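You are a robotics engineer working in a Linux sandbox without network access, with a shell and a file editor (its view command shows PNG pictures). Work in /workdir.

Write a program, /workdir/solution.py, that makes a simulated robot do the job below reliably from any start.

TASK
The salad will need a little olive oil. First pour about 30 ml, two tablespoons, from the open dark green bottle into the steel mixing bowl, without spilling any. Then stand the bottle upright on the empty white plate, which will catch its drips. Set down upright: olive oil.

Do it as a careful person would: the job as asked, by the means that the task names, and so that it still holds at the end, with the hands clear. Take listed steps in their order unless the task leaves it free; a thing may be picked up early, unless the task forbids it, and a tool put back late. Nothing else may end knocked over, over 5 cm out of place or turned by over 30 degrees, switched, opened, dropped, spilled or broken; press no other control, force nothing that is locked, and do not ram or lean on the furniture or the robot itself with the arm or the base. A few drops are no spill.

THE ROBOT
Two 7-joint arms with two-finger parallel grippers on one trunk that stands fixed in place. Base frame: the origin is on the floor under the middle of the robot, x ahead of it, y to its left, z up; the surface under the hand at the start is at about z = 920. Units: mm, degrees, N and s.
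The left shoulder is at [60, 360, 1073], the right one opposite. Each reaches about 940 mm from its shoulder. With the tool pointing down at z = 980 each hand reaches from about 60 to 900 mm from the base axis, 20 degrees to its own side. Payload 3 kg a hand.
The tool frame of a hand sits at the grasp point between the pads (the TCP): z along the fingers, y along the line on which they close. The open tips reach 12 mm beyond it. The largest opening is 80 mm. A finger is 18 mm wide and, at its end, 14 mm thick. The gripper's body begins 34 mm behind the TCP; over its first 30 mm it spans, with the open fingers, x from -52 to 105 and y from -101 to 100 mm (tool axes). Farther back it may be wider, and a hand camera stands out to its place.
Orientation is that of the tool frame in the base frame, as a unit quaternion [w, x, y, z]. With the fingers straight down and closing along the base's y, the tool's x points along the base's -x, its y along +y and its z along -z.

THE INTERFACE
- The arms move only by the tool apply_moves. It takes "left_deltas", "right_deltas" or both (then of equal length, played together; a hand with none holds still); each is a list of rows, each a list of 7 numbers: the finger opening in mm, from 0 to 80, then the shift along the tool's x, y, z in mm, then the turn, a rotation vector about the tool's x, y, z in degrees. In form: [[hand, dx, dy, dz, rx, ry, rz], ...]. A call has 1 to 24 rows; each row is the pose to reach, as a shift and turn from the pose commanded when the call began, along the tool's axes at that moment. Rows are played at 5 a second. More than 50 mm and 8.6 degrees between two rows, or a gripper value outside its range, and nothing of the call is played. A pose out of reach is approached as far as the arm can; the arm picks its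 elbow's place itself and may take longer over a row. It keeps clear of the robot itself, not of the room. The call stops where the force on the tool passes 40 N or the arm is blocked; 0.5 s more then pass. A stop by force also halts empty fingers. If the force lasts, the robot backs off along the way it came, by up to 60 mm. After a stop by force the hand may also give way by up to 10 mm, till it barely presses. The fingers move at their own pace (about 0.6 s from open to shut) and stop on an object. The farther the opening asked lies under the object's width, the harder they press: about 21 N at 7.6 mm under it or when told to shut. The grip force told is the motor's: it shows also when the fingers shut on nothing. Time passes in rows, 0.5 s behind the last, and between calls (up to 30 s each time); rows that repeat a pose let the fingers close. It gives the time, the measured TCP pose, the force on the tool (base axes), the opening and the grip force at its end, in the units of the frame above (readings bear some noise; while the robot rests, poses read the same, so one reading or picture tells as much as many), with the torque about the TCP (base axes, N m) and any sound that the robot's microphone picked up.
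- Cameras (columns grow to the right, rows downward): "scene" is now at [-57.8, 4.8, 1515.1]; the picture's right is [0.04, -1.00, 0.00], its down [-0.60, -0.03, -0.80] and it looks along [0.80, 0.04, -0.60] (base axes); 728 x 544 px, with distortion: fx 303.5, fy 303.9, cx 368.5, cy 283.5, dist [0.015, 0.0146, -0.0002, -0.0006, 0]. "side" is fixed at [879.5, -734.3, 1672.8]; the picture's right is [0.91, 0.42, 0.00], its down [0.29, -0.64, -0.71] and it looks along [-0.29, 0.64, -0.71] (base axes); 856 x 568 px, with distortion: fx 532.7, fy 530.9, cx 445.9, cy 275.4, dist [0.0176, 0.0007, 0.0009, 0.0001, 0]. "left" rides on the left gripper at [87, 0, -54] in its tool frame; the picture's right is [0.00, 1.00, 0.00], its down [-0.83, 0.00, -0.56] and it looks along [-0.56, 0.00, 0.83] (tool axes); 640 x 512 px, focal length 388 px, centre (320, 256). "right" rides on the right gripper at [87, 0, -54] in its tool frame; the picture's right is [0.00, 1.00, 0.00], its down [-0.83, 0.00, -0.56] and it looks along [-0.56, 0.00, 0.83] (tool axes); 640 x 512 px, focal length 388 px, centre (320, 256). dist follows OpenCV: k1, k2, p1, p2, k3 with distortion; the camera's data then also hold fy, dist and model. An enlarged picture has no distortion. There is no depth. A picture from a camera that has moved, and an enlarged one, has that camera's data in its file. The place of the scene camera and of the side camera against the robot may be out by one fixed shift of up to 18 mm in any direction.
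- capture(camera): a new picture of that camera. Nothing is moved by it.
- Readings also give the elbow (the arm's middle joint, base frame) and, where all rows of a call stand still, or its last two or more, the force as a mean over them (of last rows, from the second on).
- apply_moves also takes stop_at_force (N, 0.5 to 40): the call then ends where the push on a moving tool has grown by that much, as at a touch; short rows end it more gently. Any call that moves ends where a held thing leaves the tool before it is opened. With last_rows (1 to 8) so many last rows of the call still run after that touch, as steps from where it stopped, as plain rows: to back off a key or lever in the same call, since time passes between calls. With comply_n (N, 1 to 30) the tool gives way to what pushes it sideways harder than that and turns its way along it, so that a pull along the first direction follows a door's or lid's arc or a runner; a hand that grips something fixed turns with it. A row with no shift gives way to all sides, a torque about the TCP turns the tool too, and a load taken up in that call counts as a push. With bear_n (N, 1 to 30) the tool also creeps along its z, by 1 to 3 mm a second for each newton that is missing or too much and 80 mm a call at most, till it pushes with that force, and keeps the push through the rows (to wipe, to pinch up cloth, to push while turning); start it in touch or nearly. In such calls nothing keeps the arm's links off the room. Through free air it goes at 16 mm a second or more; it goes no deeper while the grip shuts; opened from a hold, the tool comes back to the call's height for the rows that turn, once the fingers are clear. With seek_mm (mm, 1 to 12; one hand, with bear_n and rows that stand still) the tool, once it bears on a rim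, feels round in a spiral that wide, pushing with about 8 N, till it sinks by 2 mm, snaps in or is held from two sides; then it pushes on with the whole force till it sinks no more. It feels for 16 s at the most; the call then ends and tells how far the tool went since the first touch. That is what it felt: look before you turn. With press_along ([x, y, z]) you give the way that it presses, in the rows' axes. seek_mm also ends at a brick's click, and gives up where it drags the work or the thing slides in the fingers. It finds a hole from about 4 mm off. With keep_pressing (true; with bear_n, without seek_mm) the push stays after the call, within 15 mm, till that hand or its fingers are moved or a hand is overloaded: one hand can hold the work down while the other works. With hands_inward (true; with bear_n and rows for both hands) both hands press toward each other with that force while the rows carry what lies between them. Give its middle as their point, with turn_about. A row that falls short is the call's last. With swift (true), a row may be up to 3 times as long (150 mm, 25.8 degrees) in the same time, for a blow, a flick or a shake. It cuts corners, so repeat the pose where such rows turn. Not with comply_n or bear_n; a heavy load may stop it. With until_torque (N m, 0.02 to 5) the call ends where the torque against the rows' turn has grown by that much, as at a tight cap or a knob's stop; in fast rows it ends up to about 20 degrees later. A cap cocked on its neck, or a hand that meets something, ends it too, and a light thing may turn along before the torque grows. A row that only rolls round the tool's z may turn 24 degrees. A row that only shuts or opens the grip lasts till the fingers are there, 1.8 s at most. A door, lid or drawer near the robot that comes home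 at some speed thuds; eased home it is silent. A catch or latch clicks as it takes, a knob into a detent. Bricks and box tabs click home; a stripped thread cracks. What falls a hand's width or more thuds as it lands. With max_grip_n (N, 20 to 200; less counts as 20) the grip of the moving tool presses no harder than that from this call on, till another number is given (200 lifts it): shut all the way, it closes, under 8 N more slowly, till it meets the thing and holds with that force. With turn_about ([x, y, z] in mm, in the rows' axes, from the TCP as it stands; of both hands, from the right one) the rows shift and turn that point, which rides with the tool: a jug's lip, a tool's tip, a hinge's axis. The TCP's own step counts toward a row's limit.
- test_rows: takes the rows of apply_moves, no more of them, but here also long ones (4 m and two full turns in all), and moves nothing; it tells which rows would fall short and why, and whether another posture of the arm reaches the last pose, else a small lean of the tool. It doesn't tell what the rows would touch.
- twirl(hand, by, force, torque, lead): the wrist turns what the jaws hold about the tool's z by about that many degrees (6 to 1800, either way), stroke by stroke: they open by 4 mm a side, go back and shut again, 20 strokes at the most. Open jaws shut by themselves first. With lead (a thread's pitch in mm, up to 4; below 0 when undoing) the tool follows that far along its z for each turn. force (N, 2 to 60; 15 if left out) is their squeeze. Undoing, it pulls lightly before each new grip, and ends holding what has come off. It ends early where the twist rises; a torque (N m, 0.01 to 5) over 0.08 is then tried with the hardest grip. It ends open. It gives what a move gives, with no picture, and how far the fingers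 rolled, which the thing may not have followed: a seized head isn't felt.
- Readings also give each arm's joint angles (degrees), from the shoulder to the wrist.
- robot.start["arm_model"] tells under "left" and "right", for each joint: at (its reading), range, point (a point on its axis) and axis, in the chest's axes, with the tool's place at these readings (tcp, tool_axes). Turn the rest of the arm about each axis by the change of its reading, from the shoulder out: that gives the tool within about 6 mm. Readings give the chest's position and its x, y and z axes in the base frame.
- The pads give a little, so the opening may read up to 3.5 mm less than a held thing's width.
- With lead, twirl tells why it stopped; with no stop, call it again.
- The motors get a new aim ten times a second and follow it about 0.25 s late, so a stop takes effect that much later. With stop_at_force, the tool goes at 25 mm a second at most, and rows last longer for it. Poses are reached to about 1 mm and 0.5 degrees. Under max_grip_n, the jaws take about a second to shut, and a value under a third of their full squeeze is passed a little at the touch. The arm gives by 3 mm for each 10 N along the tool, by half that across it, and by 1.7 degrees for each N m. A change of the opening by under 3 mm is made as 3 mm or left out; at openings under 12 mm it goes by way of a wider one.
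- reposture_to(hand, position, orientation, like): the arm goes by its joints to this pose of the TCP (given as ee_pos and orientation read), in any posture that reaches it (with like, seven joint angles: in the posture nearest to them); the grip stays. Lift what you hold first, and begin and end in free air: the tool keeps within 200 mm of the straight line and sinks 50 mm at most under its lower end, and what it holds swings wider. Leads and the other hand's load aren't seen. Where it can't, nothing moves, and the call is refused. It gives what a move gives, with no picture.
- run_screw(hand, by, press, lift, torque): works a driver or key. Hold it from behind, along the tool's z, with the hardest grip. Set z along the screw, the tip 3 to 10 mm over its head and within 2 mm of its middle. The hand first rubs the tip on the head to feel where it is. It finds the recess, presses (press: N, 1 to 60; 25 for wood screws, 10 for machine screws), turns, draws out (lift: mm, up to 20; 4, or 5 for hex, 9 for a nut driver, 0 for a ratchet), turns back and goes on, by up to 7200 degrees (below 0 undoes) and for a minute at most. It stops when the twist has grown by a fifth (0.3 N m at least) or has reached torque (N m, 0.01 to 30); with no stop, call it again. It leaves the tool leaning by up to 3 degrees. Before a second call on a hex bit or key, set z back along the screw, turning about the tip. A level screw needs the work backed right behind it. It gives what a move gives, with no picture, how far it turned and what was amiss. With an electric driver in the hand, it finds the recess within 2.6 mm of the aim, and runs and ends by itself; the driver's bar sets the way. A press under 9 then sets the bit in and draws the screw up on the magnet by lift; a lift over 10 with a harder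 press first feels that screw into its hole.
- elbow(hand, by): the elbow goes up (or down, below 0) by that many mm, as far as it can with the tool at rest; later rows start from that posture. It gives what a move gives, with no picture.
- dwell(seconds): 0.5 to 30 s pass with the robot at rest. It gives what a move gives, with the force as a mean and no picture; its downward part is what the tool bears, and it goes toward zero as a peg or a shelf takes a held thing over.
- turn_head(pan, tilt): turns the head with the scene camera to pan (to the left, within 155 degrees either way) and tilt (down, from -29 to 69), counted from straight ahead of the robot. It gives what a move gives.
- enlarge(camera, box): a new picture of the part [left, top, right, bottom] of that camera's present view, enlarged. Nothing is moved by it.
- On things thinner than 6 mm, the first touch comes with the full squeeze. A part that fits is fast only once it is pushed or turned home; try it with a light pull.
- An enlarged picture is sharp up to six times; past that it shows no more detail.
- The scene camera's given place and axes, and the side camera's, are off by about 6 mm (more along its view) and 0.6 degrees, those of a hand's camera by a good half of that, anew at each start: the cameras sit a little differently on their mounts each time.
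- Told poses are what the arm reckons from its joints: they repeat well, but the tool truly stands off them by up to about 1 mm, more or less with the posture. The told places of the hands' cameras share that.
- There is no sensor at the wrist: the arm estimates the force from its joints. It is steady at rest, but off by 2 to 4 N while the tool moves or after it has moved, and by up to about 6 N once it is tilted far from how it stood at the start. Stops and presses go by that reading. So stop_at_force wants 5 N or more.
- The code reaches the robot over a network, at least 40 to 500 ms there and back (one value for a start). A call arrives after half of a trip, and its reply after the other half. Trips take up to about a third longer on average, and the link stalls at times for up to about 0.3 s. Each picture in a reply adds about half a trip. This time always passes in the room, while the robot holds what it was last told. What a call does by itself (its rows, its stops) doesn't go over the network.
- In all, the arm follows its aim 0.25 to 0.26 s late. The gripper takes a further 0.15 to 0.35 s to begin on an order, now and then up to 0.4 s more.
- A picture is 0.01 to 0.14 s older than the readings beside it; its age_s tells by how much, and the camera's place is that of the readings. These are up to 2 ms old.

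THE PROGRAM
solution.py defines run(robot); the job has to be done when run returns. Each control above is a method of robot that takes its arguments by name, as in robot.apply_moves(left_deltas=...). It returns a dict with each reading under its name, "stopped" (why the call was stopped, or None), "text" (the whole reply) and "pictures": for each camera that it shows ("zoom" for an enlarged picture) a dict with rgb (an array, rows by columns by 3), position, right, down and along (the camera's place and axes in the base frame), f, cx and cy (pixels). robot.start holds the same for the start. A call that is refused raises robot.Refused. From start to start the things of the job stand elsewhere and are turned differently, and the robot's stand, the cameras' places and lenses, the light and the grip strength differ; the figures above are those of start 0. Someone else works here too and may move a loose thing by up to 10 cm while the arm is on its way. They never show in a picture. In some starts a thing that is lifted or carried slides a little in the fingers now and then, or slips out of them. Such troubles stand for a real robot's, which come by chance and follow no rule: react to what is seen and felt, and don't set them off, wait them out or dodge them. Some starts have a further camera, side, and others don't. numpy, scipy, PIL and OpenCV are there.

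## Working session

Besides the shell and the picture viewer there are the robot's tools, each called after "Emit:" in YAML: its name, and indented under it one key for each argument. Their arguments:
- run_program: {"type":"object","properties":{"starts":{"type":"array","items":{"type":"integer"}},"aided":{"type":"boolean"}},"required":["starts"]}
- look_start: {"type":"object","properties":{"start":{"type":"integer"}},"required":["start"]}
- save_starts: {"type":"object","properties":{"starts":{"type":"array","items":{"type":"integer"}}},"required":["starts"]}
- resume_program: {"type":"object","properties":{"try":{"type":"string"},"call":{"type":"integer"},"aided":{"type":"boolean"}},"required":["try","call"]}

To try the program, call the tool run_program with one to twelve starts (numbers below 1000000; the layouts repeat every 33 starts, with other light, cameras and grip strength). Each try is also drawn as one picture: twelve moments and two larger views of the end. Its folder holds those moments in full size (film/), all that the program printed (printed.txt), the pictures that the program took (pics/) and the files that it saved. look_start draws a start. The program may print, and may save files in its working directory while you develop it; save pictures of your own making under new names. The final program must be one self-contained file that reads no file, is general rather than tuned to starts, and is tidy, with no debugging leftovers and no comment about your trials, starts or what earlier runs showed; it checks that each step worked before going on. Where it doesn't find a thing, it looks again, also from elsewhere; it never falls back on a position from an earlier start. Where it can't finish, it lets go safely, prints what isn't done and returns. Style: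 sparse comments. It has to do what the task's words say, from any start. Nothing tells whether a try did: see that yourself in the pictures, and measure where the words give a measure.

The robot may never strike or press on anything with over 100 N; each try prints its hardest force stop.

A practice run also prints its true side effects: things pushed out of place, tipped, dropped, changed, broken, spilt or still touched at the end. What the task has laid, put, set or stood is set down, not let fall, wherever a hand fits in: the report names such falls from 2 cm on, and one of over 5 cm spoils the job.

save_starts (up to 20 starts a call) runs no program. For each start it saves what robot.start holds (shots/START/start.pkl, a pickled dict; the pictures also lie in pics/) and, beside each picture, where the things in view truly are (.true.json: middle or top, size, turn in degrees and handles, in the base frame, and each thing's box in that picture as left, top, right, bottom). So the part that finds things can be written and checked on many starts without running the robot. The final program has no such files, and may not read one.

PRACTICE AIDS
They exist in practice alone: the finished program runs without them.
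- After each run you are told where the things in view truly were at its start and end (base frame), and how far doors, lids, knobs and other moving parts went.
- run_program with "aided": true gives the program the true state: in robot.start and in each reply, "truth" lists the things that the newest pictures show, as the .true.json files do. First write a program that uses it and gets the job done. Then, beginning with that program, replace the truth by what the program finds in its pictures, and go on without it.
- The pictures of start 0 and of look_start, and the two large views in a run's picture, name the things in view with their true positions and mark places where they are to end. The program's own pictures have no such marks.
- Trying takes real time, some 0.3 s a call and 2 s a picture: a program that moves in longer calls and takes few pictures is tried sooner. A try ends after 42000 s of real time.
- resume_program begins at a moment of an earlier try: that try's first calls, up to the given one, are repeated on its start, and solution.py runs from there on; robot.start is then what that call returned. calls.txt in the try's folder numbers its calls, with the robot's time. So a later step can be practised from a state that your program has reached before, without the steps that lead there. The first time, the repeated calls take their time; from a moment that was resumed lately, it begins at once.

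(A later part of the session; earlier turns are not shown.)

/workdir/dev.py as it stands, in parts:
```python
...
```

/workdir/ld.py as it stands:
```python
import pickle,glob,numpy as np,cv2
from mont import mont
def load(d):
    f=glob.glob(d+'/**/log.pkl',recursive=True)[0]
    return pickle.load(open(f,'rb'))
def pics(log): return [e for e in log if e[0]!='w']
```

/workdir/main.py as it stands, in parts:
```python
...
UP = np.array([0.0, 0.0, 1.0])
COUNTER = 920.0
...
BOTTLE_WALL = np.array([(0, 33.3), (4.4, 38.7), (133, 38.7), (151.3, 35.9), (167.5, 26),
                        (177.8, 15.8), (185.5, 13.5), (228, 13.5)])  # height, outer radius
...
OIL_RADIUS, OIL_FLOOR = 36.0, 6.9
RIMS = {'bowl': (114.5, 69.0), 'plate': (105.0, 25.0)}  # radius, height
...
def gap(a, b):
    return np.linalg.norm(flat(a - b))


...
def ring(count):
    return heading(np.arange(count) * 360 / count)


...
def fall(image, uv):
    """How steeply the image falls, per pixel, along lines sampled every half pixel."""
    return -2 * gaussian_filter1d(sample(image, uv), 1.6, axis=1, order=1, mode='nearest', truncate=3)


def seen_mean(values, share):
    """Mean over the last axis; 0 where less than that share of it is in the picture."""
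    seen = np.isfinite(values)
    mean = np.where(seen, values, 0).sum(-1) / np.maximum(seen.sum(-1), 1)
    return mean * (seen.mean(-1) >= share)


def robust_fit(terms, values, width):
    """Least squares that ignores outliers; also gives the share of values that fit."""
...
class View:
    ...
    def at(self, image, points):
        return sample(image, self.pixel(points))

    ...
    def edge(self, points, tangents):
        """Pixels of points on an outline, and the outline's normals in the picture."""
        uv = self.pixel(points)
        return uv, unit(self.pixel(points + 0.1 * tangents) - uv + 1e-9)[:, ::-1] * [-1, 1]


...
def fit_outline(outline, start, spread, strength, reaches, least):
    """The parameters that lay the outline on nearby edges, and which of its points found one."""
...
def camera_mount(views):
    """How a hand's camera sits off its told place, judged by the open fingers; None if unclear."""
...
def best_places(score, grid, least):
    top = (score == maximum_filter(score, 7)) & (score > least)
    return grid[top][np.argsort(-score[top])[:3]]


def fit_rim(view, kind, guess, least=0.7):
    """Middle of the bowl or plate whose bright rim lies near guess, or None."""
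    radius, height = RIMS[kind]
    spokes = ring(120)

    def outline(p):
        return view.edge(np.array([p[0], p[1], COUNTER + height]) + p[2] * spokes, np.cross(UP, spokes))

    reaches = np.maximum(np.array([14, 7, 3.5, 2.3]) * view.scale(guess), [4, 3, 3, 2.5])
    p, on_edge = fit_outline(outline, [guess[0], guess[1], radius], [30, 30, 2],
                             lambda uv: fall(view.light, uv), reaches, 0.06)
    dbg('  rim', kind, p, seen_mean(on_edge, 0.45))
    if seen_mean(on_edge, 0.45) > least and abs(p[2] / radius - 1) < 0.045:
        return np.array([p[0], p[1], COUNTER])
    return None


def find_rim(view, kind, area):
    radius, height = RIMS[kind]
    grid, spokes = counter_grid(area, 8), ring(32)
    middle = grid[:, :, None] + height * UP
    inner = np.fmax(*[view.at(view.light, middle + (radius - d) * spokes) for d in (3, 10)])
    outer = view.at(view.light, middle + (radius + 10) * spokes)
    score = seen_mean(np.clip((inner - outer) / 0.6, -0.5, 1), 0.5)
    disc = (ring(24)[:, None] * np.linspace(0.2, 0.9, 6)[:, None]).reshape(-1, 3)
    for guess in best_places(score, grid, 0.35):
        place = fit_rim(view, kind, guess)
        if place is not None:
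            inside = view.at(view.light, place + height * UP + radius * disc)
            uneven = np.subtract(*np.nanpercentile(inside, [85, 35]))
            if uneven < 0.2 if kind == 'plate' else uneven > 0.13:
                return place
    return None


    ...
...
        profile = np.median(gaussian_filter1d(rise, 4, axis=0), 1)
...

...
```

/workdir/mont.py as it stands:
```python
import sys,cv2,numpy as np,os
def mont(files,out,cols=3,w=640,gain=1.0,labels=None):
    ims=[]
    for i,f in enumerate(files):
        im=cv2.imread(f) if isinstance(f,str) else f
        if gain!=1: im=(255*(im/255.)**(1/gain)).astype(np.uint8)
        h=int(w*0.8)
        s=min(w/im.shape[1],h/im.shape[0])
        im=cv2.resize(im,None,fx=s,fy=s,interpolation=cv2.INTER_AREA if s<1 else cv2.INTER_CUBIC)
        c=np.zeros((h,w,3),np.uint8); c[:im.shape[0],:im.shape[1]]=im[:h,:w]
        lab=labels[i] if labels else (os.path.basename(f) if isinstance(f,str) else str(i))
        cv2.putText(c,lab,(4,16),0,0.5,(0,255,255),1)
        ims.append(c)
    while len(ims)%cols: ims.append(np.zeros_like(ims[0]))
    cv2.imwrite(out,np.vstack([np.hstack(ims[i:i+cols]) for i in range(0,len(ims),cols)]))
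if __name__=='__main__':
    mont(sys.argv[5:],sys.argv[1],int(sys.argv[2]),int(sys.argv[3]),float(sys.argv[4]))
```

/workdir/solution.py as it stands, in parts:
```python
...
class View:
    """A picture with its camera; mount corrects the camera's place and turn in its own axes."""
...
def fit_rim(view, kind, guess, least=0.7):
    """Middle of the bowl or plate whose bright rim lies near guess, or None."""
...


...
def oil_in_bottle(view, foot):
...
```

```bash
    out = heading(bearing(to_eye) + np.linspace(-70, 70, 30))
    return view.edge(np.r_[sides, foot + 3.5 * UP + 37.8 * out], np.r_[along, np.cross(UP, out)])


def glass_edges(view, wall):
    """Rates the glass's outer edge; one with more glass beyond it (wall pixels wide) counts less."""
    olive = cv2.GaussianBlur(view.olive, (0, 0), 1.2)

    def along(values):
        return gaussian_filter1d(values, 1.5, axis=0, truncate=2)

    def strength(uv):
        outward = 2 * (uv[:, 1:2] - uv[:, :1])
        edge = np.hypot(along(fall(view.olive, uv)), along(fall(view.light, uv)) / 2)
        beyond = along(sample(olive, uv + 3.5 * outward) - sample(olive, uv + (wall + 4) * outward))
        return np.minimum(edge, 0.08 + edge / 10) / (1 + (np.nan_to_num(beyond) / 0.1) ** 2)
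    return strength


def fit_bottle(view, guess, depth, aside, height):
    """Foot of the upright bottle within those distances of guess, and the share of outline found."""
    away = unit(flat(guess - view.eye))
    axes = np.array([away, np.cross(UP, away), UP])
    strength = glass_edges(view, 3 * view.scale(guess + 110 * UP))

    def outline(foot):
        return bottle_outline(view, foot)

    box = np.mgrid[-1:1:41j, -1:1:31j, -1:1:9j].reshape(3, -1).T
    foot = search_outline(outline, guess, box * [depth, aside, height] @ axes, strength)
    foot = search_outline(outline, foot, box * [depth / 3, aside / 2, height / 3] @ axes, strength)
    foot, on_edge = fit_outline(outline, foot, [5, 5, 2], strength, [5, 4, 4], 0.03)
    return foot, seen_mean(on_edge, 0.25)


def green_fill(view, feet):
    """How well green glass fills the bottle's outline, for each place of its foot."""
    olive, warm = [c - np.median(c[::4, ::4]) for c in (view.olive, view.red - view.green)]
    green = np.clip((cv2.blur(olive - 2 * np.maximum(warm, 0), (3, 3)) - 0.06) / 0.25, 0, 1)
    h = np.r_[np.linspace(8, 62, 5), 85, 115, np.linspace(140, 218, 6)]
    r = np.interp(h, *BOTTLE_WALL.T)[:, None]
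    side = unit(np.cross(UP, feet - view.eye + 1e-6))[..., None, :]

    def band(offset):
        return view.at(green, feet[..., None, :] + np.outer(h, UP) + side * offset)

    inside = (band(-0.7 * r) + band(0 * r) + band(0.7 * r)) / 3
    label = (h > 70) & (h < 130)
    inside[..., label] = np.maximum(inside[..., label], 0.5)
    return seen_mean(inside - np.fmax(band(-r - 9), band(r + 9)), 0.6)


def find_bottle(view, area, base=0.0):
    """Foot of the bottle standing that high above the counter, or None."""
    grid = counter_grid(area, 6) + base * UP
    for guess in best_places(green_fill(view, grid), grid, 0.45):
        foot, quality = fit_bottle(view, guess + 12 * unit(flat(guess - view.eye)), 36, 10, 4)
        dbg('  bottle', foot, quality)
        if quality > 0.55:
            return flat(foot) + guess[2] * UP
    return None


def find(view, kind, area=WORK_AREA):
    return find_bottle(view, area) if kind == 'bottle' else find_rim(view, kind, area)


# Measuring oil

def oil_in_bottle(view, foot):
    """Millilitres in the upright bottle, seen from the side just above its foot; None if unclear."""
    across, heights = np.arange(-52, 52.1, 0.2), np.arange(-14, 80.1, 0.2)
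    plane = foot + heights[:, None, None] * UP + across[:, None] * unit(np.cross(UP, foot - view.eye))
    blue, green = [np.nan_to_num(view.at(c, plane), nan=np.median(c)) for c in (view.blue, view.green)]
    glass = np.clip((green - blue - np.median((green - blue)[:20]))[100:200], 0, 0.3).mean(0)
    x = across - across[np.argmax(np.convolve(glass, np.ones(387), 'same'))]
    x, blue, green = x[abs(x) < 30], blue[:, abs(x) < 30], green[:, abs(x) < 30]

    def edge(rise, low, high):
        rise = gaussian_filter1d(cv2.blur(rise, (7, 1)), 2.5, axis=0, order=1)
        profile = np.median(gaussian_filter1d(rise, 4, axis=0), 1)
        near = abs(heights - heights[np.argmax(profile * (heights > low) * (heights < high))]) < 3
        weight = np.maximum(rise[near], 0) ** 4 + 1e-12
        return heights[near] @ weight / weight.sum(0)

    terms = np.c_[np.ones(len(x)), x, np.sqrt(1 - (x / BOTTLE_WALL[0, 1]) ** 2)]
    arc, arc_share = robust_fit(terms, edge(-blue, -12, 12), 0.15)
    # The oil's edge lies on the near wall, not in the plane through the axis.
    eye_height, nearer = view.eye[2] - foot[2], np.sqrt(OIL_RADIUS ** 2 - x ** 2) / gap(view.eye, foot)
    surface = eye_height + (edge(green, arc[0] + 15, arc[0] + 76) - eye_height) * (1 - nearer)
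    line, line_share = robust_fit(terms[:, :2], surface, 0.15)
    dbg('  level', arc, arc_share, line, line_share)
    if min(arc_share, line_share) < 0.6:
        return None
    return (line[0] - arc[0] - OIL_FLOOR) * np.pi * OIL_RADIUS ** 2 / 1000


class Pool:
    """The oil in the bowl, told from the steel by its change of colour."""

    angles, radii = np.linspace(-95, 95, 39), np.arange(0.25, 80, 0.5)

    def __init__(self, view, bowl):
        self.dry = self.colour(view, bowl)

    def colour(self, view, bowl):
        spokes = heading(bearing(bowl - view.eye) + self.angles)
        points = bowl + 5 * UP + spokes[:, None] * self.radii[:, None]
        return np.nan_to_num(view.at(cv2.blur(view.olive, (3, 3)), points))

    def millilitres(self, view, bowl):
        change = self.colour(view, bowl) - self.dry
        wet = change - np.median(change[:, -16:]) > 0.2
        shore = self.radii[np.argmax(np.cumsum((wet - 0.4) * (self.radii + 10), 1), 1)]
        covered = np.average(wet[:, self.radii < 47].mean(0), weights=self.radii[self.radii < 47])
        circle, share = robust_fit(np.c_[np.ones(len(shore)), heading(self.angles)[:, :2]], shore, 0.8)
        dbg('  pool', covered, np.median(shore), circle, share)
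        if covered < 0.85:
            return covered * POOL_ML[1]
        return np.interp(circle[0], POOL_RADII, POOL_ML)


# The robot

class Hand:
    def __init__(self, robot, name):
        self.robot, self.name = robot, name
        self.opening = 80.0
        self.mount = np.zeros(6)
        self.note(robot.start)

    def note(self, reply):
        w, x, y, z = reply[self.name + '_orientation']
        self.place = np.array(reply[self.name + '_ee_pos'], float)
        self.axes = Rotation.from_quat([x, y, z, w]).as_matrix()
        self.width = reply[self.name + '_width']
        self.time = reply['time']
        return reply

    def rows(self, poses):
        return [[self.opening, *(self.axes.T @ (place - self.place)).tolist(),
                 *Rotation.from_matrix(self.axes.T @ axes).as_rotvec(degrees=True).tolist()]
                for place, axes in poses]

    def play(self, rows, **options):
        return self.note(self.robot.apply_moves(**{self.name + '_deltas': rows}, **options))['stopped']

    def follow(self, poses, **options):
        """Plays the poses; gives the reason if the arm was stopped."""
        for i in range(0, len(poses), 24):
            stopped = self.play(self.rows(poses[i:i + 24]), **options)
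            if stopped:
                dbg('STOP', self.name, stopped)
                return stopped
        return None

    def line(self, place, axes=None, step=45):
        swing = np.zeros(3) if axes is None else Rotation.from_matrix(self.axes.T @ axes).as_rotvec(degrees=True)
        count = max(np.linalg.norm(place - self.place) / step, np.linalg.norm(swing) / 7.5)
        t = np.linspace(0, 1, int(1.5 * count) + 2)[1:]
        return [(self.place + k * (place - self.place), self.axes @ turn(k * swing)) for k in t * t * (3 - 2 * t)]

    def travel(self, poses):
        """Goes through free air; any stop ends the job."""
        stopped = self.follow(poses)
        dbg('go', self.name, self.place, self.place - poses[-1][0], Rotation.from_matrix(self.axes.T @ poses[-1][1]).magnitude() * 57.3)
        if stopped:
            raise Failure(f'the {self.name} arm was stopped: {stopped}')

    def go(self, place, axes=None, step=45):
        self.travel(self.line(place, axes, step))

    def reach(self, place, axes, step=35):
        """Like go, and makes sure that the hand arrives."""
        for _ in range(3):
            self.go(place, axes, step)
            if np.linalg.norm(self.place - place) < 4 and np.trace(self.axes.T @ axes) > 2.998:
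                return
        raise Failure(f'the {self.name} hand cannot reach its place')

    def can_reach(self, poses):
        reply = self.robot.test_rows(**{self.name + '_deltas': self.rows(poses)})
        dbg('test', {k: v for k, v in reply.items() if k in ('text', 'stopped')}, list(reply))
        return True

    def roll(self, degrees):
        if self.play([[self.opening, 0, 0, 0, 0, 0, degrees]]):
            raise Failure('the wrist was stopped')

    def grip(self, opening):
        self.opening = opening
        self.play([[opening, 0, 0, 0, 0, 0, 0]] * 4)

    def look(self):
        return View(self.note(self.robot.capture(camera=self.name))['pictures'][self.name], self.mount)

    def look_closely(self, view, point, reach):
        """Enlarges what lies within reach of the point in a view from the present pose."""
        half = reach * view.scale(point)
        size = np.array(view.light.shape[::-1])
        middle = np.clip(view.pixel(point), half, size - half)
        box = np.clip(np.r_[middle - half, middle + half], 0, np.r_[size, size]).round().astype(int)
        return View(self.note(self.robot.enlarge(camera=self.name, box=box.tolist()))['pictures']['zoom'], self.mount)

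    def calibrate(self):
        """Works out the camera's mount from the first picture and a new one, and gives that view."""
        pictures = [self.robot.start['pictures'][self.name],
                    self.robot.capture(camera=self.name)['pictures'][self.name]]
        mount = camera_mount([View(p) for p in pictures])
        dbg('mount', self.name, mount)
        if mount is not None:
            self.mount = mount
        return View(pictures[1], self.mount)


class Job:
    def __init__(self, robot):
        self.robot = robot
        self.left, self.right = Hand(robot, 'left'), Hand(robot, 'right')
        self.places = {}
        self.holding = False
        self.hang = 0.0  # how far the bottle's foot is under the TCP
        self.ahead = AXIS_AHEAD
        self.pool = None
        self.to_do = ['pouring the oil', 'standing the bottle on the plate']

    # Looking

    def park_left(self):
        self.left.go(*camera_pose([480, 380, 1360], -50, 80))

    def lookouts(self):
        """New views of the counter, from ever more places."""
        for camera in ('scene', 'side'):
            if camera in self.robot.start['pictures']:
                yield View(self.robot.capture(camera=camera)['pictures'][camera])
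        for eye, yaw in (([480, 380, 1360], -50), ([350, 330, 1380], -15), ([620, 450, 1370], -90)):
            self.left.go(*camera_pose(eye, yaw, 80))
            yield self.left.look()
        self.park_left()
        for pan in (-25, 25, 0):
            self.robot.turn_head(pan=pan, tilt=38)
            yield View(self.robot.capture(camera='scene')['pictures']['scene'])

    def locate(self, kind, *views):
        """Finds a thing in the given views, or else looks for it all round."""
        for source in (views, self.lookouts()):
            for view in source:
                place = find(view, kind)
                if place is not None:
                    self.places[kind] = place
                    dbg('FOUND', kind, place)
                    return place
        raise Failure(f'the {kind} was not found')

    def survey(self):
        self.right.go(np.array([500.0, -230.0, 1330.0]), turn([0, 180, 0]))
        self.park_left()
        right, left = self.right.calibrate(), self.left.calibrate()
        self.locate('bowl', right, left)
        self.locate('plate', left, right)
        self.locate('bottle', left, right)
        x, y, z, w = Rotation.from_matrix(level_axes(-18)).as_quat().tolist()
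        self.right.note(self.robot.reposture_to(hand='right', position=[660, -130, 1330],
                                                orientation=[w, x, y, z], like=WRIST_HIGH))

    def check_hold(self):
        """Sees how the bottle sits in the fingers, and gives the place of its foot."""
        hand = self.right
        for _ in range(2):
            view = hand.look()
            guess = hand.place + self.ahead * hand.axes[:, 2] - self.hang * UP
            foot, quality = max((fit_bottle(view, guess - drop * UP, 8, 4, 6) for drop in (0, 10, 20, 30)),
                                key=lambda fit: fit[1])
            dbg('hold', hand.axes.T @ (foot - hand.place), quality, hand.width)
            if quality > 0.4 and hand.width > 60:
                self.hang, self.ahead = hand.place[2] - foot[2], (foot - hand.place) @ hand.axes[:, 2]
                return foot
        return None

    # Picking up and setting down

    def plan_grasp(self, foot):
        """Tool axes and grip height that keep the hand and wrist clear of the bowl."""
        options = []
        for rank, offset in enumerate((40, 30, 50, 20, 60)):
            axes = level_axes(bearing(foot - RIGHT_SHOULDER) - offset)
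            _, aside, ahead = axes.T @ (self.places['bowl'] - foot)
            room = [np.hypot(max(ahead + 35, -length - ahead, 0), max(abs(aside) - width, 0)) - RIMS['bowl'][0]
                    for length, width in ((280, 101), (450, 50))]
            height = 124 if room[1] < 15 else 112 if room[0] < 15 else 102
            options.append((height + 4 * rank, height, axes))
        for _, height, axes in sorted(options, key=lambda option: option[0]):
            grasp = foot + height * UP
            if self.right.can_reach([(grasp - 160 * axes[:, 2], axes), (grasp, axes)]):
                return axes, height
        raise Failure('the bottle is out of reach')

    def back_off(self):
        hand = self.right
        hand.go(hand.place - 35 * hand.axes[:, 2], step=8)
        hand.go(hand.place - 70 * hand.axes[:, 2] + 50 * UP, step=30)

    def close_in(self, foot):
        """Brings the open fingers round the bottle, looking on the way; False if it is elsewhere."""
        hand, base = self.right, foot[2] - COUNTER
        axes, height = self.plan_grasp(foot)
        forward = axes[:, 2]
        for back, lift, slack in ((230, 130, 45), (150, 0, 25), (65, 0, 10), (26, 0, 4)):
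            goal = foot + (height + lift) * UP - back * forward
            if lift:
                hand.go(hand.place + max(goal[2] + 90 - hand.place[2], 0) * UP)
                hand.go(goal + 90 * UP, axes)
            hand.go(goal, axes, step=40 if back > 100 else 15)
            view = hand.look()
            if back > 100:
                seen = find_bottle(view, around(foot, 150), base)
            else:
                seen, quality = fit_bottle(view, foot, 12, 6, 3)
                dbg('  near', seen, quality)
                seen = flat(seen) + foot[2] * UP if quality > 0.45 else None
            dbg('stage', back, seen, None if seen is None else axes.T @ (seen - foot))
            if seen is None or gap(seen, foot) > slack:
                if not lift:
                    self.back_off()
                if seen is None:
                    self.locate('bottle', hand.look())
                else:
                    self.places['bottle'] = seen
                return False
            foot = self.places['bottle'] = seen
        self.hang, self.ahead = height, AXIS_AHEAD
        hand.go(foot + height * UP - 24 * forward, axes, step=4)
        for _ in range(3):
            hand.follow(hand.line(foot + height * UP - AXIS_AHEAD * forward, axes, step=4), stop_at_force=8)
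            seen = self.check_hold()
            if seen is None:
                break
            foot = self.places['bottle'] = flat(seen) + foot[2] * UP
            if self.ahead < AXIS_AHEAD + 2.5:
                return True
        self.back_off()
        return False

    def pick_up(self):
        hand = self.right
        for _ in range(10):
            if not self.close_in(self.places['bottle']):
                continue
            start, hang = hand.place, self.hang
            hand.grip(0.0)
            self.holding = True
            hand.follow(hand.line(start + 15 * UP, step=10))
            if self.check_hold() is not None and self.hang < hang + 7:
                hand.go(start + 125 * UP, step=30)
                return
            dbg('SLIP')
            hand.follow(hand.line(start + max(hand.place[2] - start[2] + hang - self.hang, 0) * -0 * UP, step=4), stop_at_force=7)
            self.let_go()
        raise Failure('the bottle could not be picked up')

    def let_go(self):
        self.right.grip(80.0)
        self.holding = False
        self.back_off()

    def hover(self, spot, height):
        """Carries the bottle until its foot is that high over the spot."""
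        axes = level_axes(bearing(spot - RIGHT_SHOULDER) - 40)
        self.right.reach(spot + (self.hang + height) * UP - self.ahead * axes[:, 2], axes)

    def set_down(self, spot):
        hand = self.right
        self.check_hold()
        self.hover(spot, 14)
        for _ in range(4):
            touched = hand.follow([(hand.place - d * UP, hand.axes) for d in np.arange(2, 21, 2)], stop_at_force=7)
            foot = self.check_hold()
            dbg('down', touched, foot)
            if touched if foot is None else foot[2] < spot[2] + (4 if touched else 2):
                self.places['bottle'] = spot if foot is None else flat(foot) + spot[2] * UP
                return self.let_go()
        raise Failure('the bottle found nothing to stand on')

    # Pouring

    def read_oil(self):
        """Millilitres in the bottle, or None if the level cannot be made out."""
        hand = self.right
        hand.reach(STATION, level_axes(-20))
        foot = self.check_hold()
        if foot is None:
            raise Failure('the bottle is no longer upright in the hand')
        for yaw in (-85, -100, -72):
            self.left.go(*camera_pose(foot + 22 * UP - 350 * heading(yaw), yaw, 40))
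            view = self.left.look()
            readings = [oil_in_bottle(self.left.look_closely(view, foot + 33 * UP, 58), foot) for _ in range(2)]
            dbg('OIL', readings)
            if None not in readings and abs(readings[0] - readings[1]) < 2:
                return np.mean(readings)
        return None

    def pouring_pose(self, tilt):
        bowl = self.places['bowl']
        yaw = bearing(bowl - RIGHT_SHOULDER) - 45
        _, right, forward = level_axes(yaw).T
        place = bowl + (BOTTLE_HEIGHT - self.hang + 22) * right - (self.ahead + 4) * forward
        return place + (185 + 60 * max(1 - tilt / 80, 0)) * UP, level_axes(yaw, tilt)

    def face_bowl(self):
        """Holds the bottle beside the bowl, with the left camera on it; gives that camera's view."""
        for _ in range(4):
            bowl = self.places['bowl']
            self.right.reach(*self.pouring_pose(0))
            toward = unit(flat(bowl - [560, 220, 0]))
            distance = max(gap(bowl, np.array([560, 220, 0])) - 170, 380)
            self.left.go(*camera_pose(bowl - distance * toward + 370 * UP, bearing(toward), 62))
            view = self.left.look()
            seen = find(view, 'bowl')
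            if seen is not None and gap(seen, bowl) < 20:
                self.places['bowl'] = seen
                return view
            self.park_left()
            self.locate('bowl', view)
        raise Failure('the bowl could not be kept in sight')

    def tip(self, start, end):
        tilts = np.linspace(start, end, int(abs(end - start) / 6) + 2)[1:]
        self.right.travel([self.pouring_pose(tilt) for tilt in tilts])

    def pour(self, tilt, target):
        """Tips the bottle on from tilt until the pool holds target; gives the last tilt and reading."""
        view = self.face_bowl()
        self.right.reach(*self.pouring_pose(0))
        self.tip(0, tilt)
        bowl, history, flowing = self.places['bowl'], [], False
        stepped, limit = self.left.time, tilt + 30
        while tilt < limit:
            close = self.left.look_closely(view, bowl + 40 * UP, 135)
            bowl = fit_rim(close, 'bowl', bowl)
            if bowl is None or gap(bowl, self.places['bowl']) > 15:
                break
            self.pool = self.pool or Pool(close, bowl)
            now, held = self.left.time, self.pool.millilitres(close, bowl)
            history.append((now, held))
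            rate = max(held - np.interp(now - 2.5, *np.transpose(history)), 0) / 2.5
            dbg('POUR', now, tilt, held, rate)
            if flowing and held + min(rate, 3) >= target:
                break
            if not flowing and held > history[0][1] + 0.4:
                flowing, step, limit = True, 1.0, tilt + 5
            elif not flowing:
                step = 0.5 if now > stepped + 1.2 else 0
            else:
                step = 0.4 if now > stepped + 3 and rate < 0.9 else 0
            if step:
                self.right.roll(-step)
                tilt, stepped = tilt + step, now
        self.tip(tilt, 72)
        self.robot.dwell(seconds=2)  # the last drops fall into the bowl
        dbg('END', self.pool.millilitres(self.left.look_closely(view, self.places['bowl'] + 40 * UP, 135), self.places['bowl']))
        self.tip(72, 0)
        self.park_left()
        return tilt, history[-1][1] if history else 0.0

    def pour_oil(self):
        full = self.read_oil()
        tilt = 70.0 if full is None else min(100.0 - full / 17, 91.0)
        tilt, held = self.pour(tilt, WANTED_ML)
        left = self.read_oil()
        dbg('POURED', full, left, full - left, held)
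        self.to_do.pop(0)

    def stand_on_plate(self):
        for _ in range(4):
            eye = np.array([560.0, 500.0, 1370.0])
            self.left.go(*camera_pose(eye, bearing(self.places['plate'] - eye), 85))
            plate = self.locate('plate', self.left.look())
            self.hover(plate, 110)
            if fit_rim(self.left.look(), 'plate', plate, 0.5) is not None:
                break
        self.set_down(plate + PLATE_WELL * UP)
        self.right.go(self.right.place - 50 * self.right.axes[:, 2] + 90 * UP)
        foot = find_bottle(self.right.look(), around(plate, 120), PLATE_WELL)
        dbg('FINAL', foot, fit_rim(self.left.look(), 'plate', plate, 0.5))
        self.to_do.pop(0)


def run(robot):
    job = Job(robot)
    try:
        job.survey()
        job.pick_up()
        job.pour_oil()
        job.stand_on_plate()
    except (Failure, robot.Refused) as reason:
        print(f'Not done: {" and ".join(job.to_do)}, because {reason}.')
E
cat > dev.py <<'E'

_LOG=[]; _ROB=[None]; _VERB=('FOUND','STOP','SLIP','stage','hold','OIL','POURED','END','FINAL','down','test','mount')
def _f(a):
    if isinstance(a,np.ndarray): return np.array2string(a,precision=2,suppress_small=True,max_line_width=300)
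    if isinstance(a,(float,np.floating)): return f'{a:.2f}'
    if isinstance(a,list): return '['+', '.join(_f(x) for x in a)+']'
    return str(a)
def dbg(*a):
    s=' '.join(_f(x) for x in a); r=_ROB[0]
    _LOG.append(f'{r.n if r else 0} {r.t if r else 0} {s}')
    if a[0] in ('STOP','SLIP','POURED','FINAL'): print(s[:200])
class _Proxy:
    def __init__(s,r): s.r=r; s.start=r.start; s.Refused=r.Refused; s.n=0; s.t=0; s.calls=[]
    def __getattr__(s,k):
        f=getattr(s.r,k)
        def g(**kw):
            rep=f(**kw); s.n+=1; s.t=rep.get('time',s.t)
            s.calls.append((s.n,k,kw,{a:b for a,b in rep.items() if a!='pictures'}))
            if k in('apply_moves','reposture_to') and 'left_deltas' not in kw: _LOG.append(f'{s.n} {s.t}   q {rep["right_joint angles"]} F {rep["right_ft_force"]}')
            for o in rep.get('truth',[]):
                if k=='capture' and 'olive' in o['name']: _LOG.append(f'{s.n} {s.t}   truth {o["centre"]} {o["tilt"]}')
            return rep
        return g
_run=run
def run(robot):
    import pickle,traceback
    p=_Proxy(robot); _ROB[0]=p; del _LOG[:]
    try: _run(p)
    except Exception: traceback.print_exc()
    open('log.txt','w').write('\n'.join(_LOG)+'\n'); pickle.dump(p.calls,open('calls.pkl','wb'))
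E
cat > build.sh <<'E'
#!/bin/sh
if [ "$1" = final ]; then grep -v '^\s*dbg(' main.py > solution.py; else cat main.py dev.py $1 > solution.py; fi
python3 -c "import ast;ast.parse(open('solution.py').read())"
E
chmod +x build.sh; ./build.sh; cat > t8.py <<'E'
import solution as S, numpy as np, pickle, json
from ld import load
import lib0
print(np.allclose(S.camera_pose([640,230,1105],-83,40)[1],lib0.down_pose([640,230,1105],-83,40)[1]), np.allclose(S.level_axes(-20,50),lib0.side(-20,-50)))
for d in ('007_start1','007_start3','007_start12','008_start2'):
    log=[e for e in load('runs/'+d) if e[0]!='w']; pool=None
    for e in log:
        v=S.View(e[1])
        if e[0] in('level0','level1','bottom'):
            o=[o for o in e[2] if 'olive' in o['name']][0]; foot=np.array(o['centre'])-114*S.UP
            print(d,e[0],S.oil_in_bottle(v,foot),S._LOG[-1])
        if e[0]=='survey': print([S.find(v,k) for k in ('bowl','plate','bottle')])
        if e[0]=='plate':
            o=[o for o in e[2] if 'plate' in o['name']][0]; print(S.fit_rim(v,'plate',np.array(o['centre'])+[3,3,0],0.5),S._LOG[-1])
        if e[0]=='ref':
            w=np.array([o for o in e[2] if 'bowl' in o['name']][0]['centre']); w[2]=920; w=S.fit_rim(v,'bowl',w); pool=S.Pool(v,w)
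        if pool and (e[0][0] in 'he' or e[0] in('p90','p91','p92')): print(e[0],round(pool.millilitres(v,S.fit_rim(v,'bowl',w)),1),S._LOG[-1],S._LOG[-2]) if d.endswith('t1') or e[0][0]=='e' else 0
E
python3 t8.py
```

```text
True True
[array([ 878.3 , -178.74,  920.  ]), array([446.02, 255.52, 920.  ]), array([694.27, 103.27, 920.  ])]
007_start1 level0 207.80809401708086 0 0   level [-0.9   0.02 -9.32] 0.86 [57.04  0.01] 0.94
p90 0.0 0 0   pool 0.00 0.25 [ 0.25 -0.   -0.  ] 1.00 0 0   rim bowl [ 881.38 -181.73  114.42] 0.98
p91 0.0 0 0   pool 0.00 0.25 [ 0.25 -0.   -0.  ] 1.00 0 0   rim bowl [ 881.39 -181.73  114.41] 0.98
p92 5.5 0 0   pool 0.42 26.75 [ 24.1    5.29 -27.07] 0.18 0 0   rim bowl [ 881.3  -181.75  114.42] 0.98
h93.5 11.9 0 0   pool 0.89 52.75 [42.84 11.07 -5.25] 0.28 0 0   rim bowl [ 881.3  -181.72  114.4 ] 0.98
h93.5 22.9 0 0   pool 0.90 53.25 [53.14  0.05 -0.27] 0.85 0 0   rim bowl [ 881.28 -181.71  114.39] 0.98
h93.5 26.1 0 0   pool 0.89 54.25 [54.36 -0.21  0.32] 0.90 0 0   rim bowl [ 881.29 -181.7   114.39] 0.98
h93.5 26.9 0 0   pool 0.98 55.25 [54.67  0.89  0.2 ] 0.95 0 0   rim bowl [ 881.28 -181.7   114.39] 0.98
h93.5 30.4 0 0   pool 0.99 56.25 [55.98 -0.1   0.4 ] 1.00 0 0   rim bowl [ 881.28 -181.71  114.4 ] 0.98
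h93.5 35.7 0 0   pool 0.97 56.75 [57.72 -1.14  0.23] 1.00 0 0   rim bowl [ 881.29 -181.72  114.4 ] 0.99
h93.5 40.1 0 0   pool 0.99 57.75 [59.08 -1.65 -0.4 ] 0.82 0 0   rim bowl [ 881.28 -181.72  114.4 ] 0.98
h93.5 40.3 0 0   pool 1.00 58.25 [59.13 -1.68 -0.12] 1.00 0 0   rim bowl [ 881.29 -181.7   114.39] 0.97
end 37.7 0 0   pool 0.97 56.25 [58.4  -3.06  0.29] 0.85 0 0   rim bowl [ 881.3  -181.76  114.4 ] 0.98
end2 37.9 0 0   pool 0.98 56.75 [58.48 -3.55  0.32] 1.00 0 0   rim bowl [ 881.27 -181.73  114.4 ] 0.97
007_start1 level1 166.90371455650117 0 0   level [-1.52  0.01 -6.11] 0.97 [46.38  0.  ] 0.96
[447.9 257.8 920. ] 0 0   rim plate [447.9  257.8  105.76] 0.89
[array([ 751.2 , -348.68,  920.  ]), array([618.15,  72.05, 920.  ]), array([873.64,   7.97, 920.  ])]
007_start3 level0 203.0124741223959 0 0   level [ 2.19 -0.   -4.66] 0.94 [58.95 -0.  ] 0.99Traceback (most recent call last):
  File "/workdir/t8.py", line 17, in <module>
    if pool and (e[0][0] in 'he' or e[0] in('p90','p91','p92')): print(e[0],round(pool.millilitres(v,S.fit_rim(v,'bowl',w)),1),S._LOG[-1],S._LOG[-2]) if d.endswith('t1') or e[0][0]=='e' else 0
                                                                                  ~~~~~~~~~~~~~~~~^^^^^^^^^^^^^^^^^^^^^^^^^
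  File "/workdir/solution.py", line 391, in millilitres
    change = self.colour(view, bowl) - self.dry
             ~~~~~~~~~~~^^^^^^^^^^^^
  File "/workdir/solution.py", line 386, in colour
    spokes = heading(bearing(bowl - view.eye) + self.angles)
                             ~~~~~^~~~~~~~~~
TypeError: unsupported operand type(s) for -: 'NoneType' and 'float'
```

```bash
cd /workdir && cat > t8.py <<'E'
import solution as S, numpy as np, pickle, json
from ld import load,mont
ims=[]
for d in ('007_start3','007_start12','008_start2'):
    log=[e for e in load('runs/'+d) if e[0]!='w']; pool=None
    for e in log:
        v=S.View(e[1])
        if e[0] in('level0','level1','bottom'):
            o=[o for o in e[2] if 'olive' in o['name']][0]; foot=np.array(o['centre'])-114*S.UP
            print(d,e[0],S.oil_in_bottle(v,foot),S._LOG[-1])
        if e[0]=='survey': print([S.find(v,k) for k in ('bowl','plate','bottle')]); ims.append(e[1]['rgb'][...,::-1].copy())
        if e[0]=='plate':
            o=[o for o in e[2] if 'plate' in o['name']][0]; print(S.fit_rim(v,'plate',np.array(o['centre'])+[3,3,0],0.5),S._LOG[-1]); ims.append(e[1]['rgb'][...,::-1].copy())
        if e[0]in('bowlwide','ref','end','end2'):
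            w=np.array([o for o in e[2] if 'bowl' in o['name']][0]['centre']); w[2]=920; S.fit_rim(v,'bowl',w); print(e[0],w,S._LOG[-1])
            if e[0] in ('bowlwide','end'): ims.append(e[1]['rgb'][...,::-1].copy())
mont(ims,'view/m.png',4,480,1.2)
E
python3 t8.py
```

```text
[array([ 751.19583846, -348.67631106,  920.        ]), array([618.15140776,  72.04555856, 920.        ]), array([873.64398898,   7.97182164, 920.        ])]
007_start3 level0 203.0124741223959 0 0   level [ 2.19 -0.   -4.66] 0.94 [58.95 -0.  ] 0.99
bowlwide [ 753. -356.  920.] 0 0   rim bowl [ 753.36 -358.39  115.25] 0.72
ref [ 753. -356.  920.] 0 0   rim bowl [ 753.37 -358.93  114.84] 0.80
end [ 753. -356.  920.] 0 0   rim bowl [ 753.93 -353.08  110.2 ] 0.54
end2 [ 753. -356.  920.] 0 0   rim bowl [ 754.05 -353.04  110.18] 0.50
007_start3 level1 205.21436962041807 0 0   level [ 1.78 -0.   -4.27] 0.72 [59.08  0.  ] 1.00
[616.99037016  72.32877876 920.        ] 0 0   rim plate [616.99  72.33 106.06] 0.80
[None, array([656.55388403, 195.61744205, 920.        ]), array([675.92237435, -93.48291372, 920.        ])]
007_start12 level0 159.37419008583112 0 0   level [ 4.24  0.01 -4.7 ] 0.93 [50.28  0.  ] 0.91
bowlwide [ 805. -322.  920.] 0 0   rim bowl [ 809.81 -327.02  117.71] 0.68
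ref [ 805. -322.  920.] 0 0   rim bowl [ 810.05 -327.73  116.9 ] 0.60
end [ 805. -322.  920.] 0 0   rim bowl [ 809.96 -327.7   116.83] 0.61
end2 [ 805. -322.  920.] 0 0   rim bowl [ 809.79 -327.48  116.73] 0.57
007_start12 level1 157.1223512626082 0 0   level [ 4.55  0.01 -5.2 ] 0.91 [50.04  0.  ] 0.71
[654.96935794 192.78198419 920.        ] 0 0   rim plate [654.97 192.78 108.55] 0.67
008_start2 bottom 161.49575273615028 0 0   level [ 4.21 -0.01 -1.83] 0.93 [50.77  0.01] 1.00
```

View /workdir/view/m.png

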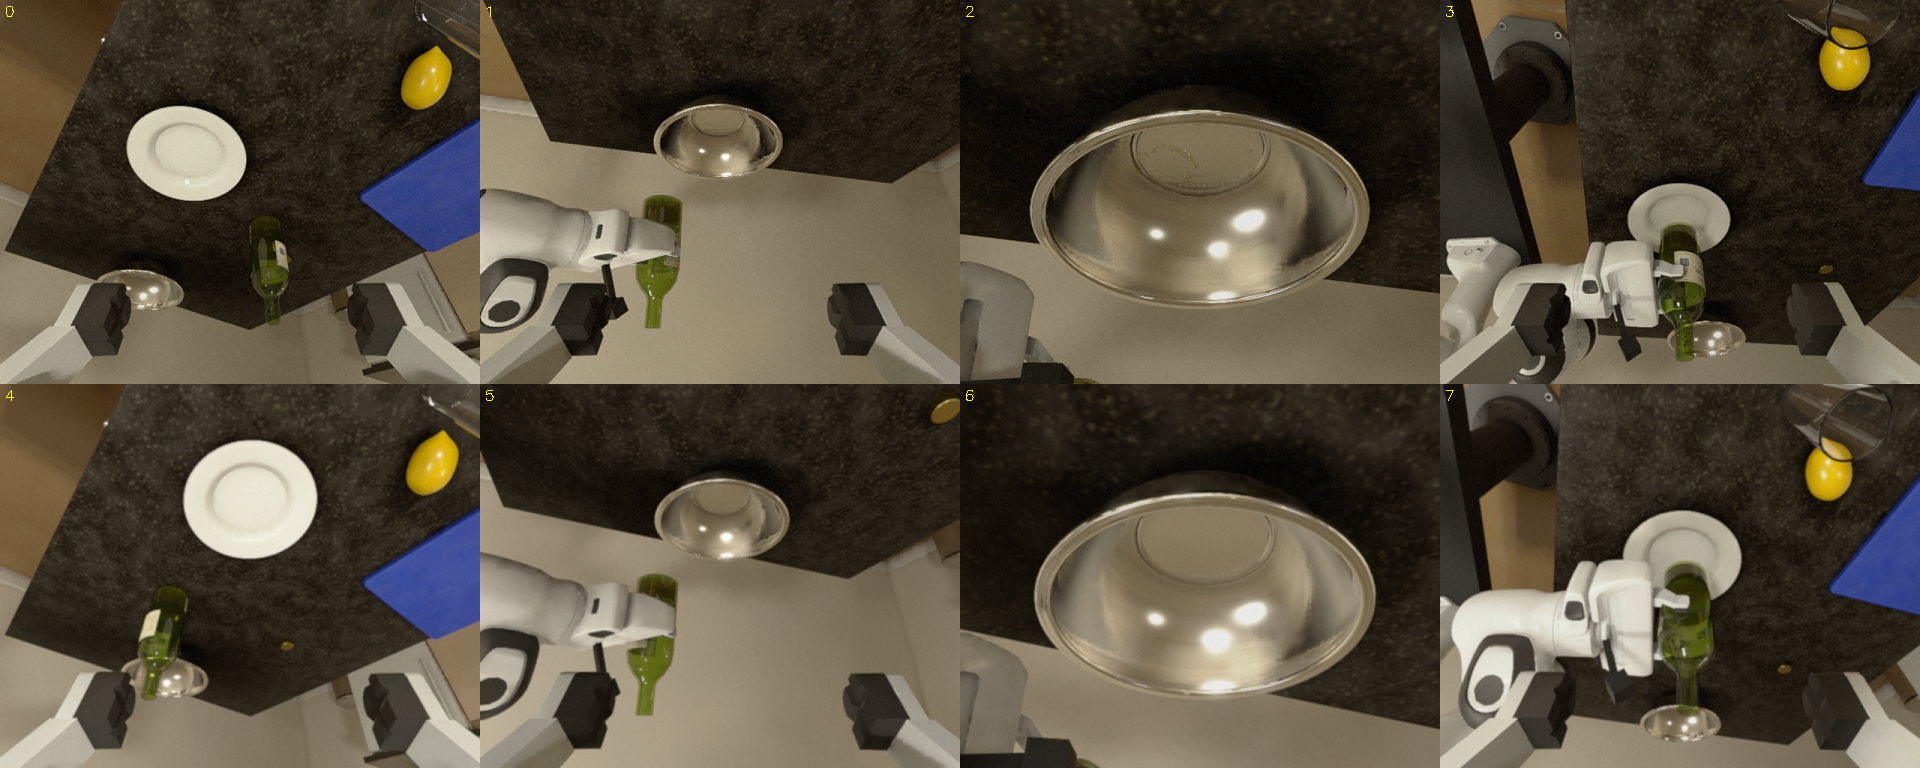

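```bash
cd /workdir && python3 - <<'E'
s=open('main.py').read()
a=s.index('def fit_rim'); b=s.index('def find_rim')
s=s[:a]+'''def fit_rim(view, kind, guess, least=0.6):
    """Middle of the bowl or plate whose rim lies near guess, or None."""
    radius, height = RIMS[kind]
    spokes, scale = ring(120), view.scale(guess)

    def outline(p):
        return view.edge(np.array([p[0], p[1], COUNTER + height]) + p[2] * spokes, np.cross(UP, spokes))

    def against_counter(uv):
        return np.maximum(fall(view.light, uv) - 0.08, 0)

    def against_anything(uv):
        return np.abs(fall(view.light, uv))

    reaches = np.maximum(np.array([14, 7, 3.5, 2.3]) * scale, [4, 3, 3, 2.5])
    p, _ = fit_outline(outline, [guess[0], guess[1], radius], [30, 30, 1], against_counter, reaches, 0.08)
    p, on_edge = fit_outline(outline, p, [2, 2, 1], against_anything, reaches[[-1, -1]], 0.05)
    dbg('  rim', kind, p, seen_mean(on_edge, 0.45))
    if seen_mean(on_edge, 0.45) > least and abs(p[2] / radius - 1) < 0.04:
        return np.array([p[0], p[1], COUNTER])
    return None


'''+s[b:]
a=s.index('    def edge(rise, low, high):'); b=s.index('class Pool')
s=s[:a]+'''    eye = view.eye[2] - foot[2]

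    def level(image, low, high, radius):
        """Height of a level circle whose near arc is the sharpest rise between low and high."""
        rise = gaussian_filter1d(cv2.blur(image, (7, 1)), 2.5, axis=0, order=1)
        profile = np.median(gaussian_filter1d(rise, 4, axis=0), 1)
        near = abs(heights - heights[np.argmax(profile * (heights > low) * (heights < high))]) < 3
        weight = np.maximum(rise[near], 0) ** 4 + 1e-12
        nearer = np.sqrt(radius ** 2 - x ** 2) / gap(view.eye, foot)
        arc = eye + (heights[near] @ weight / weight.sum(0) - eye) * (1 - nearer)
        fit, share = robust_fit(np.c_[np.ones(len(x)), x], arc, 0.2)
        dbg('  level', fit, share)
        return fit[0] if share > 0.6 else np.nan

    bottom = level(-blue, -12, 12, BOTTLE_WALL[0, 1])
    depth = level(green, bottom + 15, bottom + 76, OIL_RADIUS) - bottom - OIL_FLOOR
    return depth * np.pi * OIL_RADIUS ** 2 / 1000 if depth > 5 else None


'''+s[b:]
s=s.replace("blue[:, abs(x) < 30], green[:, abs(x) < 30]\n\n    eye","blue[:, abs(x) < 30], green[:, abs(x) < 30]\n    eye").replace("abs(x) < 30","abs(x) < 28")
s=s.replace("best_places(score, grid, 0.35)","best_places(score, grid, 0.25)")
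s=s.replace('''# Measuring oil
''','''def rim_pattern(view, bowl):
    """The picture round the bowl's rim; it stays the same while the bowl does."""
    band = ring(90)[:, None] * np.arange(96, 134, 2.0)[:, None]
    return np.nan_to_num(view.at(view.light, bowl + RIMS['bowl'][1] * UP + band)).ravel()


# Measuring oil
''')
s=s.replace('''            bowl = fit_rim(close, 'bowl', bowl)
            if bowl is None or gap(bowl, self.places['bowl']) > 15:
                break
''','''            dbg('  same', np.corrcoef(rim_pattern(view, bowl), rim_pattern(close, bowl))[0, 1])
            if np.corrcoef(rim_pattern(view, bowl), rim_pattern(close, bowl))[0, 1] < 0.75:
                break
''')
open('main.py','w').write(s)
E
./build.sh; sed -i 's/print(d,e\[0\],S.oil_in_bottle(v,foot),S._LOG\[-1\])/print(d,e[0],S.oil_in_bottle(v,foot),S._LOG[-2:])/; s/for d in (/for d in ("007_start1",/' t8.py; python3 t8.py; cat > t1.py <<'E'
import pickle,json,sys,time,numpy as np,solution as S
np.set_printoptions(precision=0,suppress=True,linewidth=200)
for cam in sys.argv[1:]:
  res={}
  for i in range(20):
    s=pickle.load(open(f'shots/{i}/start.pkl','rb')); v=S.View(s['pictures'][cam])
    if cam in('left','right'): v=S.View(s['pictures'][cam],S.camera_mount([v]))
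    tr={o['name']:np.array(o['centre']) for c in ('scene','side','left','right') for o in json.load(open(f'shots/{i}/pics/000_{c}.true.json'))['things']}
    for k,n in (('bowl','steel mixing bowl'),('plate','salad plate'),('bottle','olive oil bottle')):
        b=S.find(v,k); res.setdefault(k,[]).append('-' if b is None else str(round(S.gap(b,tr[n]))))
  for k in res: print(cam,k,' '.join(res[k]))
E
python3 t1.py scene left right side
```

```text
[array([ 878.25389791, -178.68046708,  920.        ]), array([446.02866932, 255.51398201, 920.        ]), array([694.27099375, 103.27287285, 920.        ])]
007_start1 level0 208.526069919737 ['0 0   level [-1.08  0.02] 0.92', '0 0   level [57.04  0.01] 0.97']
bowlwide [ 884. -183.  920.] 0 0   rim bowl [ 882.14 -182.18  115.22] 1.00
ref [ 884. -183.  920.] 0 0   rim bowl [ 881.32 -181.72  114.41] 0.97
end [ 884. -183.  920.] 0 0   rim bowl [ 881.3  -181.75  114.4 ] 0.98
end2 [ 884. -183.  920.] 0 0   rim bowl [ 881.27 -181.73  114.4 ] 0.97
007_start1 level1 163.93381552837857 ['0 0   level [-0.78  0.01] 0.90', '0 0   level [46.38  0.  ] 0.99']
[447.88272071 257.76580397 920.        ] 0 0   rim plate [447.88 257.77 105.79] 0.90
[array([ 751.61359404, -350.39198361,  920.        ]), array([618.15511826,  72.0383188 , 920.        ]), array([873.64398898,   7.97182164, 920.        ])]
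007_start3 level0 202.06526867131868 ['0 0   level [ 2.42 -0.  ] 0.96', '0 0   level [58.95 -0.  ] 1.00']
bowlwide [ 753. -356.  920.] 0 0   rim bowl [ 753.34 -358.07  115.07] 0.68
ref [ 753. -356.  920.] 0 0   rim bowl [ 753.36 -358.88  114.81] 0.74
end [ 753. -356.  920.] 0 0   rim bowl [ 753.36 -358.68  114.75] 0.72
end2 [ 753. -356.  920.] 0 0   rim bowl [ 753.49 -358.74  114.77] 0.71
007_start3 level1 200.5242052213998 ['0 0   level [2.93 0.  ] 0.79', '0 0   level [59.08  0.  ] 1.00']
[616.98301662  72.30734658 920.        ] 0 0   rim plate [616.98  72.31 106.08] 0.83
[array([ 808.42733822, -328.30335449,  920.        ]), array([656.56962947, 195.59913522, 920.        ]), array([675.92237435, -93.48291372, 920.        ])]
007_start12 level0 159.00707112427767 ['0 0   level [4.32 0.01] 0.96', '0 0   level [50.28  0.  ] 0.96']
bowlwide [ 805. -322.  920.] 0 0   rim bowl [ 809.44 -326.17  117.12] 0.65
ref [ 805. -322.  920.] 0 0   rim bowl [ 809.85 -327.44  116.73] 0.58
end [ 805. -322.  920.] 0 0   rim bowl [ 809.78 -327.42  116.68] 0.58
end2 [ 805. -322.  920.] 0 0   rim bowl [ 809.66 -327.28  116.61] 0.55
007_start12 level1 156.8578416428569 ['0 0   level [4.64 0.01] 0.94', '0 0   level [50.06 -0.  ] 0.81']
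[654.94500147 193.10093507 920.        ] 0 0   rim plate [654.95 193.1  108.36] 0.68
008_start2 bottom 160.4606336704921 ['0 0   level [ 4.46 -0.01] 0.94', '0 0   level [50.77  0.01] 1.00']
scene bowl 13 4 9 21 16 15 19 18 4 33 24 10 5 4 29 2 8 6 16 11
scene plate 1 10 14 21 11 11 12 15 7 25 17 11 8 15 8 8 7 6 16 9
scene bottle 1 10 15 19 11 10 18 12 6 26 14 16 9 18 14 8 10 8 10 6
left bowl - - - - - - - - - - - - - - - - - - - -
left plate 3 0 3 1 2 2 5 - 1 4 1 1 4 0 1 1 1 2 3 1
left bottle 5 2 4 6 2 3 4 1 1 8 2 3 0 1 1 - 0 2 4 1
right bowl 2 1 1 2 2 2 6 1 1 1 1 3 4 2 1 1 5 4 2 3
right plate - - - 3 - - - - - - - - - - - - - - - -
right bottle 4 - - - 2 - - 4 - - 2 - 4 1 - 3 4 4 3 3
side bowl 11 13 12 10 14 18 10 8 5 11 8 9 3 17 24 20 3 16 13 17
side plate 15 17 10 10 12 29 15 6 9 17 9 9 4 20 29 22 2 16 15 21
side bottle 12 9 13 11 10 18 7 12 7 10 8 7 2 17 23 20 2 16 15 19
```

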